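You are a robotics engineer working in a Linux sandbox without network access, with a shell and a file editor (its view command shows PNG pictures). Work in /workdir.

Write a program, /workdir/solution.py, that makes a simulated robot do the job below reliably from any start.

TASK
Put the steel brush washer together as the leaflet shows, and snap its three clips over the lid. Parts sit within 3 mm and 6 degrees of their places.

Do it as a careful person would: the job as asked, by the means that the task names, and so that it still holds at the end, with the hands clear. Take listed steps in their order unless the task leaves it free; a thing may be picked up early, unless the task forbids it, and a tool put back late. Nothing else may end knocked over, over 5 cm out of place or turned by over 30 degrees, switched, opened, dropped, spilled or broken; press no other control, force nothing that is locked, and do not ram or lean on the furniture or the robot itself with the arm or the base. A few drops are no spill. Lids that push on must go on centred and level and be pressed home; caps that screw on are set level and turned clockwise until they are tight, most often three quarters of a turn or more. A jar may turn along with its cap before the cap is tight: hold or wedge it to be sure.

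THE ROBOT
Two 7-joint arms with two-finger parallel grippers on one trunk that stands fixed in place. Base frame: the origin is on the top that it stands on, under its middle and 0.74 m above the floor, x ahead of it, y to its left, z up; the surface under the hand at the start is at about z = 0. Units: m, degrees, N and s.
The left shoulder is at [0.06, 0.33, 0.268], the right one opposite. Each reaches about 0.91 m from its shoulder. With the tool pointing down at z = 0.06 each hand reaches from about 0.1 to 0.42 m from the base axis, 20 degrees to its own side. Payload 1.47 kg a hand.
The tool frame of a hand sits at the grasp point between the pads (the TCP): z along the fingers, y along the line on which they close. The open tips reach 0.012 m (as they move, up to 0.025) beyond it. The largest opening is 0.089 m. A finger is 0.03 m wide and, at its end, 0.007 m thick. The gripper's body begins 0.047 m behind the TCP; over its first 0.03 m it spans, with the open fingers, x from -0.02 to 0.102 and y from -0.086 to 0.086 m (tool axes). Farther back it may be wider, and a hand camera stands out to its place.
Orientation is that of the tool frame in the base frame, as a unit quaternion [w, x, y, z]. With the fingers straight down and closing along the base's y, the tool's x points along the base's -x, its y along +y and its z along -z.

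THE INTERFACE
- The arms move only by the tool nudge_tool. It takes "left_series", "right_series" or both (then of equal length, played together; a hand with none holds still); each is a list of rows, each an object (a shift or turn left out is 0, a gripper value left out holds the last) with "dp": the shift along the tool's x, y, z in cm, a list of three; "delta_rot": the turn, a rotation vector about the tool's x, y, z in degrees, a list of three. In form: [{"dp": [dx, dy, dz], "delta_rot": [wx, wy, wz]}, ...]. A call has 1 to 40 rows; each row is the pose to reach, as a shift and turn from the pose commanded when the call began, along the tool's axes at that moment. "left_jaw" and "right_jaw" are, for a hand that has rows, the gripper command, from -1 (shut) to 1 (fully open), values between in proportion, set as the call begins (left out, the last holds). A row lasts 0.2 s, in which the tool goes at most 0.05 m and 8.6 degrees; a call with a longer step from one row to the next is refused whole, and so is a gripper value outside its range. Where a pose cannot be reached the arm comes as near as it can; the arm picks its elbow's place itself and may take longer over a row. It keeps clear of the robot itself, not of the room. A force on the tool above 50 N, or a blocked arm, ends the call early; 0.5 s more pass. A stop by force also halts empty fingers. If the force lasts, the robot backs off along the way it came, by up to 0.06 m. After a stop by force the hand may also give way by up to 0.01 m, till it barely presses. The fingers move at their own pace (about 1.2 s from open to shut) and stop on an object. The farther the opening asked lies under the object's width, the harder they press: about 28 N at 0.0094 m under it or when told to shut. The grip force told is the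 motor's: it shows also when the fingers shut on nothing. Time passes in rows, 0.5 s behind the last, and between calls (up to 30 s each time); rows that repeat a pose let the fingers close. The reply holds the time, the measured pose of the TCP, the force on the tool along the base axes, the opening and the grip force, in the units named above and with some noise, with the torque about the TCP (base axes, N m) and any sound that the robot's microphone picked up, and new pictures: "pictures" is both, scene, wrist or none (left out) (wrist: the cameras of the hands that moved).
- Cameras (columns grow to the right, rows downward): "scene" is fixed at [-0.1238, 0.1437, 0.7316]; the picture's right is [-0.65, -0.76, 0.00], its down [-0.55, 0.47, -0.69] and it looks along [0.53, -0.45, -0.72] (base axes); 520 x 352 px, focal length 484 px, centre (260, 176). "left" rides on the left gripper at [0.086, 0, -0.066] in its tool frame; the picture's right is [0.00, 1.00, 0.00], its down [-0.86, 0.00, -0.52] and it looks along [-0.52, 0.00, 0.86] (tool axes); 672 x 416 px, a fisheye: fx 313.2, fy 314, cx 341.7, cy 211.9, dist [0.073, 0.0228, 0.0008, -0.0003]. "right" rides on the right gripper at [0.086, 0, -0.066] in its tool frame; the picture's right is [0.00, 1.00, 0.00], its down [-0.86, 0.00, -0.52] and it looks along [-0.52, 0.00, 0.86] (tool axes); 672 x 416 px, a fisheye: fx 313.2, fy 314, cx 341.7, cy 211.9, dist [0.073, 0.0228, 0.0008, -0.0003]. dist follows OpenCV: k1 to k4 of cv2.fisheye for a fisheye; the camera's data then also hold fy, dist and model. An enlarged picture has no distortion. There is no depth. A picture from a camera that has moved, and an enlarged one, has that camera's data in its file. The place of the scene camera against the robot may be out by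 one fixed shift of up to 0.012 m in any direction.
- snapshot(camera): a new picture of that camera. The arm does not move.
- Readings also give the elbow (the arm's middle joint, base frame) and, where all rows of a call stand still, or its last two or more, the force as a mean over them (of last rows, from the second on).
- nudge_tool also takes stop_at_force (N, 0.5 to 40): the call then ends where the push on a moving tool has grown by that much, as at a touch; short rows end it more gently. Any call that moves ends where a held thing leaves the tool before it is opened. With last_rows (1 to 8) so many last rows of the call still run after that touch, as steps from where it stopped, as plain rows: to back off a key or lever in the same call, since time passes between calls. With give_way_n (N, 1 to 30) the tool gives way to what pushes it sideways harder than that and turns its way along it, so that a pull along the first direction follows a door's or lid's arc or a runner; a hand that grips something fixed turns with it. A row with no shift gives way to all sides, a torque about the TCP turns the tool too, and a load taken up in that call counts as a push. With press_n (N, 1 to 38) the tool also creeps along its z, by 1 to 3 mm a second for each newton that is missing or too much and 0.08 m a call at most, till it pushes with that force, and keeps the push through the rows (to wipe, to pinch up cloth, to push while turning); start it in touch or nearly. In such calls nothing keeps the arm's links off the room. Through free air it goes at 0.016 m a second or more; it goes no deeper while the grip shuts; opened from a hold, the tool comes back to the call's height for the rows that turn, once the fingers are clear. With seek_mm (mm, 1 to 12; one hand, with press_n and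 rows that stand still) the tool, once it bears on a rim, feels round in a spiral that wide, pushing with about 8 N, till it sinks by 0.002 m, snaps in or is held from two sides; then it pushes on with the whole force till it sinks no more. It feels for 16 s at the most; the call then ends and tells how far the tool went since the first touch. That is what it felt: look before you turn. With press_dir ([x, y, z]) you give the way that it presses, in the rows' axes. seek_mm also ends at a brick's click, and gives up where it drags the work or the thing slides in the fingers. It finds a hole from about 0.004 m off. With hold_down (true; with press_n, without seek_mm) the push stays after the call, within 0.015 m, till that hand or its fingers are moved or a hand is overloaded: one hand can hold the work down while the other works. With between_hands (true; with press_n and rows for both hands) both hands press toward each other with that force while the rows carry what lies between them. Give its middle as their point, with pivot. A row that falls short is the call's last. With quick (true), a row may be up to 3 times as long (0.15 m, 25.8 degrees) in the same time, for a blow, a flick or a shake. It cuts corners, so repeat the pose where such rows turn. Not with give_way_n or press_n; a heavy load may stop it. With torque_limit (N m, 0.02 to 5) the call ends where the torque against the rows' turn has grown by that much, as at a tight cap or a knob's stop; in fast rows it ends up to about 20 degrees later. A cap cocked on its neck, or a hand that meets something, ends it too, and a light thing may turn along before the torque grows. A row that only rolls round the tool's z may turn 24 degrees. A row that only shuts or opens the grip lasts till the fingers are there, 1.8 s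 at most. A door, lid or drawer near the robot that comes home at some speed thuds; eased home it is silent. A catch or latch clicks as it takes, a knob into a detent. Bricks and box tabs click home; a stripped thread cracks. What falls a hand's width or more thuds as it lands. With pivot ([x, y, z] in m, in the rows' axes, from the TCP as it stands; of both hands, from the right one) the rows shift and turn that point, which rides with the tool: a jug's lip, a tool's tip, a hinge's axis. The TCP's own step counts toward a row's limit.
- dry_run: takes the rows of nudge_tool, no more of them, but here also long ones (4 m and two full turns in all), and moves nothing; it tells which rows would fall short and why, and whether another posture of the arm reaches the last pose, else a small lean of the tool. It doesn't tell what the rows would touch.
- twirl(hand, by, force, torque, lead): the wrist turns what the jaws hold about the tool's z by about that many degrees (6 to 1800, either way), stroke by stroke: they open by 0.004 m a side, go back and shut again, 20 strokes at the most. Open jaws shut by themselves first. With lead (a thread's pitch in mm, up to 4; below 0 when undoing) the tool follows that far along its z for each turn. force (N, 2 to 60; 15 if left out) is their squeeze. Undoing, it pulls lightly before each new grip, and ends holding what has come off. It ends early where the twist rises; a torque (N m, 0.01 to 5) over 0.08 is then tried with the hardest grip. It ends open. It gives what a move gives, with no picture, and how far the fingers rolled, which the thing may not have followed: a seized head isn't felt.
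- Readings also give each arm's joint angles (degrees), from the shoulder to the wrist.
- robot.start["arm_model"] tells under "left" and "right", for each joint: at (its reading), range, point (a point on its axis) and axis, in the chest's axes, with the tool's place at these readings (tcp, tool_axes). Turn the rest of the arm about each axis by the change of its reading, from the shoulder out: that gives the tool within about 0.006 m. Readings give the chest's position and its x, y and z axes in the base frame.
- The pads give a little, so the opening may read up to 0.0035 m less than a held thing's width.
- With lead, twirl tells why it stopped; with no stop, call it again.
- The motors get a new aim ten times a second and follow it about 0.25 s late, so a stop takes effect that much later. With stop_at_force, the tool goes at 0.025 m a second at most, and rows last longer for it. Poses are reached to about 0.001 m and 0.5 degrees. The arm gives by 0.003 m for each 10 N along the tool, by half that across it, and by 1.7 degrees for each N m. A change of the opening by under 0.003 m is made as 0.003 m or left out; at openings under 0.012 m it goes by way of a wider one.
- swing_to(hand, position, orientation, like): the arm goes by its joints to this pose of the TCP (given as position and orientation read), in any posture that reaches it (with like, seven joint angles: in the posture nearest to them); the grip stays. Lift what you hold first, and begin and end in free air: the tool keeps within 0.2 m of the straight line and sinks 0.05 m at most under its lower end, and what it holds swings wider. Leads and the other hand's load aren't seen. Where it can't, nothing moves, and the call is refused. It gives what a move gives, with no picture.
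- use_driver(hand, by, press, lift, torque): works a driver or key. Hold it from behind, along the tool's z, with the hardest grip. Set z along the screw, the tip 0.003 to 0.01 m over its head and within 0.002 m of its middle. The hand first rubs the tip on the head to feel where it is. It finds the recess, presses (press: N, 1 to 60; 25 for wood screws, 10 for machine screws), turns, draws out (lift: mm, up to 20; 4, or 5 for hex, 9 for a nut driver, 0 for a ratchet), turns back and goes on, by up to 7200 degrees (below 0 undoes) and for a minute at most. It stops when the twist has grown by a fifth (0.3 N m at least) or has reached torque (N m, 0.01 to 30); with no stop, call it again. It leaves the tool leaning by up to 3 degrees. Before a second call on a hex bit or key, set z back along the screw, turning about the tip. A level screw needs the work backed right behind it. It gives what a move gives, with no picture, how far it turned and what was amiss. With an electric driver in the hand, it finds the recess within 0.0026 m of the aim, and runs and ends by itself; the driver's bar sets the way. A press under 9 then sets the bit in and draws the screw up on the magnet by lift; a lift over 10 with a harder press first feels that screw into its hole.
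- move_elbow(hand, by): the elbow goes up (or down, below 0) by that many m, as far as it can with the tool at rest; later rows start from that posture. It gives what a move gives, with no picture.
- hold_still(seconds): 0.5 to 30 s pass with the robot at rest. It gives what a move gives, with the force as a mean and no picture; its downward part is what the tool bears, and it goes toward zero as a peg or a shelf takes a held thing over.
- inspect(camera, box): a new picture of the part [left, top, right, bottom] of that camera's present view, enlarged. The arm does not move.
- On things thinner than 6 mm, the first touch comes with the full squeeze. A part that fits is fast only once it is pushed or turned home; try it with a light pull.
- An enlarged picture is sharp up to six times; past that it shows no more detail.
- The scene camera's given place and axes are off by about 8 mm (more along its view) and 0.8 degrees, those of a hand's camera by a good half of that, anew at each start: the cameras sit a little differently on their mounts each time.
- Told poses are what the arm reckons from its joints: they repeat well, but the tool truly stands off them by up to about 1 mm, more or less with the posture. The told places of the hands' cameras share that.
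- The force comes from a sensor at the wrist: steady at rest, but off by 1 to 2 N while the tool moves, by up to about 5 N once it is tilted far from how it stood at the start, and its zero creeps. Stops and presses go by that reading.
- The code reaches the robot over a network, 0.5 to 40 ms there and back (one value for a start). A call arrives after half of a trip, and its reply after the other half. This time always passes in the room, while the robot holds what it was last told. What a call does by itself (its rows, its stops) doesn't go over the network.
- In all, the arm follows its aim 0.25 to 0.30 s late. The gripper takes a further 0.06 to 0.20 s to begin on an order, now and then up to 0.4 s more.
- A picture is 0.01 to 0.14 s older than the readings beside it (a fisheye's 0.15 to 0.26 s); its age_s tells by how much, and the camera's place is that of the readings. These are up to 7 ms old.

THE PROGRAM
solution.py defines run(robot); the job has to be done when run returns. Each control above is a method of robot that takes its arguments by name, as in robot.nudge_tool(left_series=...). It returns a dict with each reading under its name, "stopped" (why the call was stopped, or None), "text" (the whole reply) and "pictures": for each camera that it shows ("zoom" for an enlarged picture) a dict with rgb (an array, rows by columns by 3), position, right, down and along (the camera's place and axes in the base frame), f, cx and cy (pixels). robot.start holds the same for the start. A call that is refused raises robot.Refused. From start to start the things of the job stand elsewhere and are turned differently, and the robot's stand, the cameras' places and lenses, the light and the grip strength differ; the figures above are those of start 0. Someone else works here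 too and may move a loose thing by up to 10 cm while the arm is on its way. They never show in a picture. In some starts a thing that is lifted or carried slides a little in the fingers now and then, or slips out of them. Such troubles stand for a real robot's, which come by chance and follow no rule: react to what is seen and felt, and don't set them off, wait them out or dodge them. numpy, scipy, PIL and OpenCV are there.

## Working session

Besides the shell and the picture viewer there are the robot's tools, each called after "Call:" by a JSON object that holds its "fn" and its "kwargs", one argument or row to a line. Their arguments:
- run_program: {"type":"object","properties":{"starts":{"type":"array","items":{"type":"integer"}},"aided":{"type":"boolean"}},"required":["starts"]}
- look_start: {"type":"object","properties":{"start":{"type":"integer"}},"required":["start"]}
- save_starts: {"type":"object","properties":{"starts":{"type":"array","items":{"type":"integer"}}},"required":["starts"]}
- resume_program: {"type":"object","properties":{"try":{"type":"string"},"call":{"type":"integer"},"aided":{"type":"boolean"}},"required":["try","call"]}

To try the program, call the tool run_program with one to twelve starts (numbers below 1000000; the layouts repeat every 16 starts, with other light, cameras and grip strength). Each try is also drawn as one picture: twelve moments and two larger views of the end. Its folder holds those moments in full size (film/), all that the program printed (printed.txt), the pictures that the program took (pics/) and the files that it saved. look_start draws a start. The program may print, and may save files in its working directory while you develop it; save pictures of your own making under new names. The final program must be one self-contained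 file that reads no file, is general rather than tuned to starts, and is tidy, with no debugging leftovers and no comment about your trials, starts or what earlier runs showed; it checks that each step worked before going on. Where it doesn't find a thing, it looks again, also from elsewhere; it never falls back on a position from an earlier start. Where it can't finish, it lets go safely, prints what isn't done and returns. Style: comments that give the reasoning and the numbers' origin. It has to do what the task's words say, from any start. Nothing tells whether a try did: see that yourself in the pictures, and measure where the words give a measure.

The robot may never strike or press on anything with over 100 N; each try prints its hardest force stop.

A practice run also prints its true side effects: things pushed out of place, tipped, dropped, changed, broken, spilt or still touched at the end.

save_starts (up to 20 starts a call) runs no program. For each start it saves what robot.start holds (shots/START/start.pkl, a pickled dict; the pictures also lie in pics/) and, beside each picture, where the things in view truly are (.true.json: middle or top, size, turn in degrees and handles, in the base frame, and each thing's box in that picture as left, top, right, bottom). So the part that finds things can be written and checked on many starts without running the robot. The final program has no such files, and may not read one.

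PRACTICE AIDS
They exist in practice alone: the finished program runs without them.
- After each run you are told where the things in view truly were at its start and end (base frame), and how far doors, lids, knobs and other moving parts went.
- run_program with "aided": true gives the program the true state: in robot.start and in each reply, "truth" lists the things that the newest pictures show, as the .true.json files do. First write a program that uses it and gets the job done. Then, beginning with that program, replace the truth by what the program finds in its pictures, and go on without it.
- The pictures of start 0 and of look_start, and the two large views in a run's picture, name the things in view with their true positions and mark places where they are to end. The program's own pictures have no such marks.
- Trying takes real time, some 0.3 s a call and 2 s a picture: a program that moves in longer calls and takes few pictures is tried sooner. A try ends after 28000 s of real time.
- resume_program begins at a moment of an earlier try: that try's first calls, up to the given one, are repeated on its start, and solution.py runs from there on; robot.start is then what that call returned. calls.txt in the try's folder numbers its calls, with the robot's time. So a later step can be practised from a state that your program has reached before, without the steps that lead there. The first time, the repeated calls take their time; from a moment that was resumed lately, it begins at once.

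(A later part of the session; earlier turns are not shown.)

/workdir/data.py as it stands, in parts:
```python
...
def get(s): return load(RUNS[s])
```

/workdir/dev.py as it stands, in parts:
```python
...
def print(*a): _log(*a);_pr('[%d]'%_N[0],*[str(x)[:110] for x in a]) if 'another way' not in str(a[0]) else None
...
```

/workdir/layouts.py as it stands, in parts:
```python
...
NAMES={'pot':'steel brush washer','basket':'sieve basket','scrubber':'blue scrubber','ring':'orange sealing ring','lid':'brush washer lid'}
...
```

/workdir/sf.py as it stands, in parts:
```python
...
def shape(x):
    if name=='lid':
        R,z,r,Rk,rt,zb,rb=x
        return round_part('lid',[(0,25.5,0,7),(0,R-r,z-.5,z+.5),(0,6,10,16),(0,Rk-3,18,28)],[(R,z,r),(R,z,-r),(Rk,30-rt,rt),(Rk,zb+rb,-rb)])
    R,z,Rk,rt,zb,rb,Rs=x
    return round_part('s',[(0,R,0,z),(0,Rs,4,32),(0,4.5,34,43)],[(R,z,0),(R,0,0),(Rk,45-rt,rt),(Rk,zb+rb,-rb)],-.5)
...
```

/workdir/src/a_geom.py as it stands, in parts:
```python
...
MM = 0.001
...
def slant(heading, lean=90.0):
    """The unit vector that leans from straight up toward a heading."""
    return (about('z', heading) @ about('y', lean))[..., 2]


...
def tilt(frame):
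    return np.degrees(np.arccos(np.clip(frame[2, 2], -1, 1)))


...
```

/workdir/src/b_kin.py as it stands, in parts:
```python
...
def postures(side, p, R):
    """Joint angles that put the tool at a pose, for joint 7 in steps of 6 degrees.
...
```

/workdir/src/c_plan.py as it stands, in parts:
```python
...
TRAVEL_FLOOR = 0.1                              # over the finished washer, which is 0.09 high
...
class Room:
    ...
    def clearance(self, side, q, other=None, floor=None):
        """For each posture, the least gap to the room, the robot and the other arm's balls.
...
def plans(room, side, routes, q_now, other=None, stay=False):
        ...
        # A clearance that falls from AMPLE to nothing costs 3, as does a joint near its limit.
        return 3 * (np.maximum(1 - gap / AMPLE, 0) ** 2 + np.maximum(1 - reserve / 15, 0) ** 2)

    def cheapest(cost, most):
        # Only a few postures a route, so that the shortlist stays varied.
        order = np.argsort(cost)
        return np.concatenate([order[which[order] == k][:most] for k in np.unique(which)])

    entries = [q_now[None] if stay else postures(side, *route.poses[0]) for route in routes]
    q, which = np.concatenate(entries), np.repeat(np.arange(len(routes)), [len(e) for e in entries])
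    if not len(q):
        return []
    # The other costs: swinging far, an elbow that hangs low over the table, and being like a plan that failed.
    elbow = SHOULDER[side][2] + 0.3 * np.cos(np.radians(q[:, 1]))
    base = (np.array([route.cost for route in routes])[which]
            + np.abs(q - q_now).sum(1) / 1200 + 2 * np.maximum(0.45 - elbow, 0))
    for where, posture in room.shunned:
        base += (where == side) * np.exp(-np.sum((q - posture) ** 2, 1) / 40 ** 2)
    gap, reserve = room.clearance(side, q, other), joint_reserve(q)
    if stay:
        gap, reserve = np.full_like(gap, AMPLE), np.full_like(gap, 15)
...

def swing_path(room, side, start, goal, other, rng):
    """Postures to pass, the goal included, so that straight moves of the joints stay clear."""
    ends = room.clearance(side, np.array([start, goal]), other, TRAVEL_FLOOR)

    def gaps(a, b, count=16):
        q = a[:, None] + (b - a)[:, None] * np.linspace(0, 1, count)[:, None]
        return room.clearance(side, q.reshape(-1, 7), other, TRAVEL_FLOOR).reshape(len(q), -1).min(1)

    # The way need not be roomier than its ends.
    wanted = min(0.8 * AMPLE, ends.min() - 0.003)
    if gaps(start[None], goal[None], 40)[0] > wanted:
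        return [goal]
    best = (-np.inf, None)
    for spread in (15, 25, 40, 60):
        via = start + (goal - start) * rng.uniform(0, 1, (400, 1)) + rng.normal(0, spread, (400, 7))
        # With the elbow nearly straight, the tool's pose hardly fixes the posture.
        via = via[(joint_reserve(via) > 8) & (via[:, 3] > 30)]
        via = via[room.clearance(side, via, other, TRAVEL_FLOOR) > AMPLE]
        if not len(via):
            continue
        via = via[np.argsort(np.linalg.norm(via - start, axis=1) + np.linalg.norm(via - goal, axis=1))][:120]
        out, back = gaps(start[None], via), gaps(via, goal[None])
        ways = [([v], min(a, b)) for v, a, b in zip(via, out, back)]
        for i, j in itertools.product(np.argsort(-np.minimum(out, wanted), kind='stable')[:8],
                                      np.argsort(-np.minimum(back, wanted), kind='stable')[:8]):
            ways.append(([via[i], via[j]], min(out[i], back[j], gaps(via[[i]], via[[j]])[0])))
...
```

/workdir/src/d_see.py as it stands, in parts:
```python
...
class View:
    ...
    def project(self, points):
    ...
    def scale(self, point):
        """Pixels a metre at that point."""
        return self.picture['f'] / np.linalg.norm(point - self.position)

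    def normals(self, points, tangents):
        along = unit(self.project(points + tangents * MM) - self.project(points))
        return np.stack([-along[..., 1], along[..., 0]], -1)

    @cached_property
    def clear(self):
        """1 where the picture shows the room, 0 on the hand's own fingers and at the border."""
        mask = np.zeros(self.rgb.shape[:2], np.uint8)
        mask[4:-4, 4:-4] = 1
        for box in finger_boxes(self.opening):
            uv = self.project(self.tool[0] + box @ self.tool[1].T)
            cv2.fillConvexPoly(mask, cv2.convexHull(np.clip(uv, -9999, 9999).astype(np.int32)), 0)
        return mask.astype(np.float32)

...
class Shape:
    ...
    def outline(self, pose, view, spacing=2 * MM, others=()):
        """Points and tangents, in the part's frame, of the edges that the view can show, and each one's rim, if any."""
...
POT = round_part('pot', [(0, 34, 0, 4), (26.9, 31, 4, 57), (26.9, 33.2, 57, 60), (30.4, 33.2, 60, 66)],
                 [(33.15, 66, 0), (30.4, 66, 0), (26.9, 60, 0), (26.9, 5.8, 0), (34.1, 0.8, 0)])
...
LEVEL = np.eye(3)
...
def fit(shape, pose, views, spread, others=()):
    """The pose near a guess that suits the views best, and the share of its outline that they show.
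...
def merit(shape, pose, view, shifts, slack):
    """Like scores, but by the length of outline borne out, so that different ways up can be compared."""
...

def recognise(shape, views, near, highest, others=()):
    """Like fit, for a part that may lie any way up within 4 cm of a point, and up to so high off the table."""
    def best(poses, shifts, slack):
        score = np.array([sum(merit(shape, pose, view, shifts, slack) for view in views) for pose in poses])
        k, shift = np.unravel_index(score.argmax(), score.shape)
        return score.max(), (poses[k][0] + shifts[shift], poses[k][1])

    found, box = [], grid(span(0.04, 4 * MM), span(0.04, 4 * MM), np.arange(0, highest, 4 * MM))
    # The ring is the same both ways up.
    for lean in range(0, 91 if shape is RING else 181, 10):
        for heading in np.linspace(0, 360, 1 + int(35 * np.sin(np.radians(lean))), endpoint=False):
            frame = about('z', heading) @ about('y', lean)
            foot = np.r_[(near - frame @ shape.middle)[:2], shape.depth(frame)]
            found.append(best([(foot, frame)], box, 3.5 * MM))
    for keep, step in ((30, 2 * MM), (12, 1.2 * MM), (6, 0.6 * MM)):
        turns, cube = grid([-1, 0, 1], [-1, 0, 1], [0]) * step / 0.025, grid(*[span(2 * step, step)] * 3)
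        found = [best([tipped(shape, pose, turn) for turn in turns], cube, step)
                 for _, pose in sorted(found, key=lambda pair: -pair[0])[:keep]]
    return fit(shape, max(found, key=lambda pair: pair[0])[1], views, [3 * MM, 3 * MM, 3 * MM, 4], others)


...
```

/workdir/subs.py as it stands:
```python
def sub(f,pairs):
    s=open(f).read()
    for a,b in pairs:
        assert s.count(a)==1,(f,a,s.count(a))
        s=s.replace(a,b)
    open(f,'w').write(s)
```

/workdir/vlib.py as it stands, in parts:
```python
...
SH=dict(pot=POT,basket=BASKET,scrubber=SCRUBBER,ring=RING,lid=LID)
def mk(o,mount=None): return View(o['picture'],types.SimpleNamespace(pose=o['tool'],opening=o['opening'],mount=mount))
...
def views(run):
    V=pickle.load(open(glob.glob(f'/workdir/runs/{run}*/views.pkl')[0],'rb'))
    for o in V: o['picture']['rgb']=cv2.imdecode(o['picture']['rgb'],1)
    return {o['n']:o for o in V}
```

```bash
cd /workdir && ls runs | tr '\n' ' '; echo; cat lg.sh lg2.sh; grep -l "left the tool" runs/*/log.txt
```

```text
002_start0 003_start0 004_start0 005_start2 006_start2 007_start7 008_start7 009_start2 010_start2 011_start2 012_start2 013_start2 014_start2 015_start2 016_start2 017_start0 017_start3 018_start1 018_start2 018_start4 018_start5 018_start6 018_start7 018_start8 019_start10 019_start11 019_start12 019_start13 019_start14 019_start15 019_start9 020_start2 021_start2 022_start2 023_start2 024_start2 025_start0 025_start1 025_start3 025_start4 026_start3 027_start3 028_start3 029_start3 029_start4 029_start5 029_start6 030_start7 030_start8 031_start10 031_start11 031_start12 031_start9 032_start10 032_start12 
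#!/bin/bash
# lg.sh RUN : the notable lines
for d in "$@"; do for r in /workdir/runs/$d*; do echo "== $(basename $r)"; grep -v "fit \|both\| plan \|clips h\|stop: stopped in row.*as much as was asked\|lift_clip\|seat \|calibrate\|put_in\|snap_clip" $r/log.txt | cut -c1-210 | head -${N:-25}; done; done
#!/bin/bash
# lg2.sh RUN : recovery lines
for d in "$@"; do for r in /workdir/runs/$d*; do echo "== $(basename $r)"; grep -v "fit look \|fit look_in\|fit take\|both\|clips h\|calib\|let_go\|^  \|lift_clip\|snap_clip" $r/log.txt | sed 's/; the commanded pose[^(]*//; s/the force on the tool changed by as much as was asked/touch/; s/array//g' | awk '/ plan /{l=$0;next} {if(l&&/set_upright|stop|Setback/)print l; l=""; print}' | cut -c1-170 | head -${N:-60}; done; done
runs/030_start8/log.txt
runs/031_start9/log.txt
```

```bash
cd /workdir && cat t_acc.py; cat t_rec.py; cat vlib.py; cat t_right.py; cat subs.py
```

```text
from vlib import *
np.set_printoptions(precision=1,suppress=True,linewidth=200)
for run in sys.argv[1:]:
    V=views(run);ns=sorted(V);L=open(glob.glob(f'runs/{run}*/log.txt')[0]).read().split('\n')
    for l in L:
        if 'fit recognise' not in l: continue
        n=int(l[1:l.index(']')]);i=ns.index(n);z=[V[k] for k in ns[i-2:i+1]];vs=[mk(o,o['mount']) for o in z]
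        name,_,_,pose,share=z[0]['fits'][-1];sh=SH[name];t=z[-1]['truth'][NAMES[name]]
        err=np.linalg.norm(pose[0]+pose[1]@sh.middle-t['centre'])*1e3
        m=[np.array([merit(sh,pose,v,np.zeros((1,3)),s*MM)[0]*1e3 for v in vs]) for s in (.6,.3)]
        off=[np.mean([merit(sh,pose,v,unit(grid([-1,1],[-1,1],[0]))*.004,s*MM).mean()*1e3 for v in vs]) for s in (.6,.3)]
        print('TRUE ' if err<5 else 'false',run[-2:],n,name,'tilt %.0f'%tilt(pose[1]),'share %.2f'%share,'merit',m[0].round(),'mean %.0f %.0f'%(m[0].mean(),m[1].mean()),'contrast %.0f %.0f'%(m[0].mean()-off[0],m[1].mean()-off[1]))
from vlib import *
np.set_printoptions(precision=1,suppress=True,linewidth=200)
ims=[];rng=np.random.default_rng(1)
for run in sys.argv[2:]:
    V=views(run)
    for name in ('basket','scrubber','ring','lid'):
        z=[o for o in V.values() if o.get('drop')==name and 'dist' not in o['picture']]
        if not z: continue
        vs=[mk(o,o['mount']) for o in z];t=z[-1]['truth'][NAMES[name]];c=np.array(t['centre']);pot=z[0]['pot']
        t0=time.time();sh=SH[name]
        pose,share=recognise(sh,vs,c+rng.uniform(-.015,.015,3),.075 if np.linalg.norm((c-pot)[:2])<.1 else .02,[(POT,(pot,LEVEL))])
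        print(run,name,'share %.2f'%share,'tilt %.0f true %s'%(tilt(pose[1]),t.get('tilt')),'err',(pose[0]+pose[1]@sh.middle-c)*1e3,'low %.1f'%((pose[0][2]-sh.depth(pose[1]))*1e3),'%.0f s'%(time.time()-t0),'fine %.2f'%(sum(scores(sh,pose,v,np.zeros((1,3)),.6*MM)[0] for v in vs)/3),flush=True)
        ims.append(np.hstack([draw(v,[(sh,pose)],(260,260)) for v in vs]))
while len(ims)%2: ims.append(ims[0]*0)
cv2.imwrite(sys.argv[1],np.vstack([np.hstack(ims[i:i+2]) for i in range(0,len(ims),2)])[...,::-1])
import sys,time,types
exec(''.join(open(f'/workdir/src/{n}.py').read() for n in ('a_geom','b_kin','c_plan','d_see')))
import data
from layouts import NAMES,pot_axis
SH=dict(pot=POT,basket=BASKET,scrubber=SCRUBBER,ring=RING,lid=LID)
def mk(o,mount=None): return View(o['picture'],types.SimpleNamespace(pose=o['tool'],opening=o['opening'],mount=mount))
def true_foot(T,n):
    if n=='pot':
        P=[T[k]['pivot'][:2] for k in T if 'clip' in k]
        return np.r_[np.mean(P,0) if len(P)==3 else pot_axis(T)[0],0]
    t=T[NAMES[n]];return np.r_[t['centre'][:2],t['centre'][2]-SH[n].bands[:,3].max()/2]
def draw(v,items,size=None):
    im=v.rgb.copy();im[v.clear<.5]=im[v.clear<.5]//2+np.array([0,60,0],np.uint8)
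    for sh,pose in items:
        p,t,_=sh.outline(pose,v)
        if not len(p): continue
        W=pose[0]+p@pose[1].T;f=v.match(W,t@pose[1].T,.5*MM)[2]
        for u,k in zip(v.project(W),f): cv2.circle(im,tuple((u*16).astype(int)),16,(0,255,0) if k else (255,0,0),-1,cv2.LINE_AA,4)
    return cv2.resize(im,size,interpolation=cv2.INTER_AREA) if size else im
import pickle,glob
def views(run):
    V=pickle.load(open(glob.glob(f'/workdir/runs/{run}*/views.pkl')[0],'rb'))
    for o in V: o['picture']['rgb']=cv2.imdecode(o['picture']['rgb'],1)
    return {o['n']:o for o in V}
from vlib import *
exec(open('src/e_arm.py').read());exec(open('src/f_job.py').read())
np.set_printoptions(precision=0,suppress=True,linewidth=200)
rng=np.random.default_rng(0);pot=np.array([.3,-.12,0])
room=Room(-.6,np.array([.5,0.]));room.things=[(*pot[:2],r,t) for _,r,_,t in POT.bands]+[(*(pot+r*slant(h))[:2],.011,.046) for h in (0,120,240) for r in (.045,.06)]
for part,t,z in((PARTS[3],140,0),(PARTS[1],114,0),(PARTS[0],90,0),(PARTS[0],180,0),(PARTS[0],43,.04),(PARTS[2],50,.039)):
  for k in range(3):
    F=about('z',rng.uniform(0,360))@about('y',t);c=pot+slant(rng.uniform(0,360))*(rng.uniform(.09,.15) if z==0 else .005 if part is PARTS[0] else .027)
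    pose=np.r_[(c-F@part.shape.middle)[:2],z+part.shape.depth(F)],F
    t0=time.time();R=righting_routes(room,part,pose,[np.array([.42,-.2,0]),np.array([.25,-.27,0]),np.array([.19,-.1,0])]);t1=time.time()
    out=[]
    for side in SIDES:
        P=plans(room,side,R,REST[side],resting(OTHER[side])) if R else []
        if P:
            po=P[0].route.poses;grip=compose(inverse(po[2]),pose)
            out.append('%s n%d cost %.1f gap %.0f lean %.0f/%.0f left %.0f'%(side[0],len(P),P[0].cost,P[0].gap*1e3,180-tilt(po[2][1]),180-tilt(po[5][1]),tilt(compose(po[5],grip)[1])))
    print(part.shape.name,t,c[:2]*1e3,len(R),'%.1f %.1f s'%(t1-t0,time.time()-t1),out,flush=True)
def sub(f,pairs):
    s=open(f).read()
    for a,b in pairs:
        assert s.count(a)==1,(f,a,s.count(a))
        s=s.replace(a,b)
    open(f,'w').write(s)
```

```bash
cd /workdir && for r in 025_start1 029_start6 030_start8 031_start9; do echo == $r; ls runs/$r | tr '\n' ' ' | cut -c1-300; echo; grep -n -B3 -A6 "slipped\|left the tool" runs/$r/log.txt | cut -c1-200 | head -24; done; ls runs/025_start1/*.txt runs/025_start1/*.json 2>/dev/null; python - <<'E'
import layouts,inspect
print(inspect.getsource(layouts)[:1500])
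E
```

```text
== 025_start1
calls.txt film film.png pics printed.txt solution.py state_0.pkl state_122.pkl state_144.pkl state_19.pkl state_208.pkl state_274.pkl state_31.pkl state_338.pkl state_403.pkl state_473.pkl state_533.pkl state_60.pkl state_9.pkl state_92.pkl views.pkl 

== 029_start6
calls.txt film film.png pics printed.txt solution.py state_0.pkl state_10.pkl state_103.pkl state_110.pkl state_119.pkl state_127.pkl state_136.pkl state_186.pkl state_192.pkl state_20.pkl state_200.pkl state_209.pkl state_217.pkl state_223.pkl state_232.pkl state_241.pkl state_34.pkl state_65.pkl s

== 030_start8
calls.txt film film.png log.txt pics printed.txt solution.py state_0.pkl state_10.pkl state_113.pkl state_147.pkl state_176.pkl state_205.pkl state_21.pkl state_219.pkl state_235.pkl state_251.pkl state_268.pkl state_283.pkl state_298.pkl state_315.pkl state_331.pkl state_346.pkl state_362.pkl state

46-[94]   fit look_in_hand scrubber r 0.56 [ 473.5 -329.2   82.8] tilt 12.9 err [-0.5 -1.2  0.8] tt 0
47-[94]   fit look_in_hand scrubber r 0.54 [ 477.  -326.6   75.5] tilt 23.0 err [ 3.   1.4 -6.5] tt 0
48-[94]   fit look_in_hand scrubber r 0.47 [ 473.3 -329.4   84.8] tilt 23.7 err [-0.7 -1.4  2.8] tt 0
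49:[95]   stop: stopped in row 12 (right hand): the held thing left the tool; the commanded pose is now the measured one ('r', array([ 328.5, -149.3,  145.2]), array([-0.1, -0.2, -0.2]))
50:[95] Setback: the scrubber has slipped from the fingers
51-[95] let_go
52-[95] locate scrubber
53-[95]  plan right cost 0.09 gap 57 [] [ 150   29 -118  143 -149  -56   90]
54-[99]   fit look pot r 0.94 [ 203.6 -103.3   -0.1] tilt 0.1 err [ 1.4  0.8 -0.1] tt 0
55-[99]   fit look_in_pot scrubber r 0.00 [ 202.8 -107.5   11.4] tilt 1.4 err [-184.2   70.5   11.4] tt 0
56-[99]   fit look_in_pot scrubber r 0.00 [ 201.4 -106.3   19.9] tilt 0.6 err [-185.6   71.7   19.9] tt 0
== 031_start9
calls.txt film film.png log.txt pics printed.txt solution.py views.pkl 

37-[159]   fit look lid r 0.92 [ 418.4 -308.4   -0. ] tilt 0.7 err [ 0.4 -0.4 -0. ] tt 0
38-[161]   fit look lid r 0.97 [ 418.5 -307.8    0.3] tilt 0.7 err [0.5 0.2 0.3] tt 0
39-[161]   fit take lid r 0.88 [ 418.2 -308.5    1. ] tilt 1.5 err [ 0.2 -0.5  1. ] tt 0
40:[168]   stop: stopped in row 6 (right hand): the held thing left the tool; the commanded pose is now the measured one ('r', array([ 417.8, -308.5,  112.2]), array([-0.2, -0.1, -0.2]))
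41:[168] trouble the lid has slipped from the fingers
42-[168] let_go
43-[173] DROP lid d 0 tilt 0 rel [  71. -204.   15.] [0.0, 0.03]
44-[173]  plan right cost 0.02 gap 52 [] [ 117   31 -113  139   34   59  102]
45-[185]  plan right cost 0.26 gap 38 [] [ 122   26 -140  122    8   97  156]
46-[193]  plan right cost 0.22 gap 67 [] [ 108   58 -118  112   43  119  162]
47-[196] {'name': 'sieve basket', 'centre': [0.353, -0.106, 0.076], 'size': [0.052, 0.052, 0.05], 'yaw': 21.0, 'tilt': 38, 'foot_top_z': [0.034, 0.118]} {'name': 'brush washer lid', 'centre': [0.418, 
runs/025_start1/calls.txt
runs/025_start1/printed.txt
import pickle,json,glob,numpy as np
def layout(s):
    d=pickle.load(open(f'/workdir/shots/{s}/start.pkl','rb'))
    T={}
    for f in glob.glob(f'/workdir/shots/{s}/pics/*.true.json'):
        t=json.load(open(f));t=t['things'] if isinstance(t,dict) else t
        for x in t:T[x['name']]=x
    return d,T
NAMES={'pot':'steel brush washer','basket':'sieve basket','scrubber':'blue scrubber','ring':'orange sealing ring','lid':'brush washer lid'}
def pot_axis(T):
    t=T['steel brush washer'];a=np.radians(t['yaw']-90)
    return np.array(t['centre'][:2])-.0043*np.array([np.cos(a),np.sin(a)]),t['yaw']-90
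if __name__=='__main__':
  for s in range(16):
    d,T=layout(s)
    g=lambda n:[round(a,3) for a in T[n]['centre'][:2]] if n in T else None
    P=[T[k]['pivot'][:2] for k in T if 'clip' in k]
    print(s,*[(k[0],g(n)) for k,n in NAMES.items()],'leaf',g('brush washer leaflet'),T.get('brush washer leaflet',{}).get('yaw'),'pan',g('large pan tray'),(np.mean(P,0)-pot_axis(T)[0]).round(4) if len(P)==3 else '')
  print(d.keys()); print(d['pictures']['left'].keys())
grep: runs/025_start1/log.txt: No such file or directory
grep: runs/029_start6/log.txt: No such file or directory
```

```bash
cd /workdir && cp -r src bak/src_032 && cat > /tmp/e1.py <<'E'
from subs import sub
sub('src/c_plan.py',[("""    entries = [q_now[None] if stay else postures(side, *route.poses[0]) for route in routes]
    q, which = np.concatenate(entries), np.repeat(np.arange(len(routes)), [len(e) for e in entries])
    if not len(q):
        return []
""","""    entries = [q_now[None] if stay else postures(side, *route.poses[0]) for route in routes]
    if not any(map(len, entries)):
        return []
    q, which = np.concatenate(entries), np.repeat(np.arange(len(routes)), [len(e) for e in entries])
"""),
("def swing_path(room, side, start, goal, other, rng):","def swing_path(room, side, start, goal, other, floor, rng):"),
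("np.array([start, goal]), other, TRAVEL_FLOOR)","np.array([start, goal]), other, floor)"),
("q.reshape(-1, 7), other, TRAVEL_FLOOR)","q.reshape(-1, 7), other, floor)"),
("room.clearance(side, via, other, TRAVEL_FLOOR)","room.clearance(side, via, other, floor)"),
])
sub('src/d_see.py',[("""    @cached_property
    def edges(self):""","""    def pass_over(self, shape, pose):
        \"\"\"Blank the outline of a known thing, 2 mm to each side, so that it bears out nothing else.\"\"\"
        points = pose[0] + shape.outline(pose, self, 1 * MM)[0] @ pose[1].T
        for pixel in self.project(points).round().astype(int).tolist():
            cv2.circle(self.clear, pixel, round(2 * MM * self.scale(pose[0])), 0, -1)

    @cached_property
    def edges(self):"""),
("""def recognise(shape, views, near, highest, others=()):
    \"\"\"Like fit, for a part that may lie any way up within 4 cm of a point, and up to so high off the table.\"\"\"
""","""def recognise(shape, views, near, highest):
    \"\"\"The pose of a part that may lie any way up within 4 cm of a point, and up to so high off the table.

    It comes with the length of outline that a view bears out there, but not 4 mm beside it as clutter would.
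    \"\"\"
"""),
("""    return fit(shape, max(found, key=lambda pair: pair[0])[1], views, [3 * MM, 3 * MM, 3 * MM, 4], others)
""","""    pose = fit(shape, max(found, key=lambda pair: pair[0])[1], views, [3 * MM, 3 * MM, 3 * MM, 4])[0]
    shifts = np.vstack([np.zeros(3), 4 * MM * slant(np.arange(45, 360, 90))])
    here, *beside = np.mean([merit(shape, pose, view, shifts, 0.3 * MM) for view in views], 0)
    return pose, here - np.mean(beside)
"""),
])
E
python /tmp/e1.py
cat > t_rec2.py <<'E'
from vlib import *
np.set_printoptions(precision=1,suppress=True,linewidth=200)
rng=np.random.default_rng(1)
for run in sys.argv[1:]:
    V=views(run)
    for name in ('basket','scrubber','ring','lid'):
        z=[o for o in V.values() if o.get('drop')==name and 'dist' not in o['picture']]
        if not z: continue
        t=z[-1]['truth'][NAMES[name]];c=np.array(t['centre']);pot=z[0]['pot']
        for what in [name]+(['lid','basket'] if name in('scrubber',) else ['lid'] if name=='ring' else []):
            vs=[mk(o,o['mount']) for o in z]
            for v in vs: v.pass_over(POT,(pot,LEVEL))
            t0=time.time();sh=SH[what];near=c+rng.uniform(-.015,.015,3) if what==name else pot
            pose,con=recognise(sh,vs,near,.075 if np.linalg.norm((near-pot)[:2])<.1 else .02)
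            print(run[-2:],name,what,'contrast %.0f'%(con*1e3),'tilt %.0f true %s'%(tilt(pose[1]),t.get('tilt')),'err',(pose[0]+pose[1]@sh.middle-c)*1e3,'d %.0f'%(np.linalg.norm((c-pot)[:2])*1e3),'%.0f s'%(time.time()-t0),flush=True)
E
export OMP_NUM_THREADS=1 OPENBLAS_NUM_THREADS=1
(timeout 560 python t_rec2.py 031_start9 031_start10 > /tmp/r1.txt 2>&1 &); timeout 560 python t_rec2.py 031_start11 031_start12 > /tmp/r2.txt 2>&1; sleep 15; cat /tmp/r1.txt /tmp/r2.txt
```

```text
t9 basket basket contrast 237 tilt 41 true 41 err [ 0.2 -0.5  0.4] d 6 54 s
t9 scrubber scrubber contrast 157 tilt 0 true 0 err [ 1.  -0.4 -0.6] d 106 10 s
t9 scrubber lid contrast 27 tilt 51 true 0 err [15.5 94.6 11.1] d 106 9 s
t9 scrubber basket contrast 40 tilt 159 true 0 err [10.7 87.  16.2] d 106 16 s
t9 ring ring contrast 137 tilt 62 true 0 err [-38.4  34.  -51.1] d 52 27 s
t9 ring lid contrast 115 tilt 143 true 0 err [51.7 24.7  1.3] d 52 27 s
t9 lid lid contrast 269 tilt 1 true 0 err [ 2.3 -1.8 -0.6] d 216 13 s
10 basket basket contrast 248 tilt 46 true 45 err [-0.   1.1 -0.2] d 5 54 s
10 scrubber scrubber contrast 143 tilt 0 true 0 err [-0.1  0.9 -0.2] d 258 11 s
10 scrubber lid contrast 0 tilt 12 true 0 err [ 10.3 203.5 -15.6] d 258 2 s
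10 scrubber basket contrast 0 tilt 12 true 0 err [ 10.3 203.5  -6. ] d 258 2 s
10 ring ring contrast 332 tilt 61 true 61 err [-0.6  0.6 -0.9] d 55 30 s
10 ring lid contrast 69 tilt 111 true 61 err [11.6  9.  -2.2] d 55 28 s
10 lid lid contrast 124 tilt 140 true 140 err [ 0.4 -0.1  0.6] d 132 14 s
11 basket basket contrast 271 tilt 1 true 0 err [ 0.6  0.  -0.1] d 62 72 s
11 scrubber scrubber contrast 106 tilt 0 true 0 err [-0.2 -0.7 -0.3] d 5 24 s
11 scrubber lid contrast 48 tilt 116 true 0 err [-24.2  41.6  22.3] d 5 29 s
11 scrubber basket contrast 51 tilt 151 true 0 err [-0.4  7.7 11.1] d 5 46 s
11 ring ring contrast 331 tilt 1 true 0 err [ -0.8 -34.  -83.5] d 39 27 s
11 ring lid contrast 27 tilt 124 true 0 err [-17.3  84.4 -41.9] d 39 28 s
11 lid lid contrast 43 tilt 137 true 0 err [-58.4  52.7  -6.2] d 138 14 s
12 basket basket contrast 159 tilt 93 true 90 err [-0.4 -1.8 -1.5] d 97 72 s
12 scrubber scrubber contrast 155 tilt 0 true 0 err [ 0.4 -0.6  0. ] d 92 32 s
12 scrubber lid contrast 57 tilt 34 true 0 err [-84.1  25.9   5.2] d 92 20 s
12 scrubber basket contrast 47 tilt 166 true 0 err [-76.6  27.1   0.7] d 92 35 s
12 ring ring contrast 370 tilt 47 true 47 err [-0.3 -0.3  0.3] d 27 28 s
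12 ring lid contrast 32 tilt 134 true 47 err [-2.3  6.4 -6.4] d 27 31 s
12 lid lid contrast 183 tilt 139 true 139 err [0.5 0.  0.4] d 83 41 s
```

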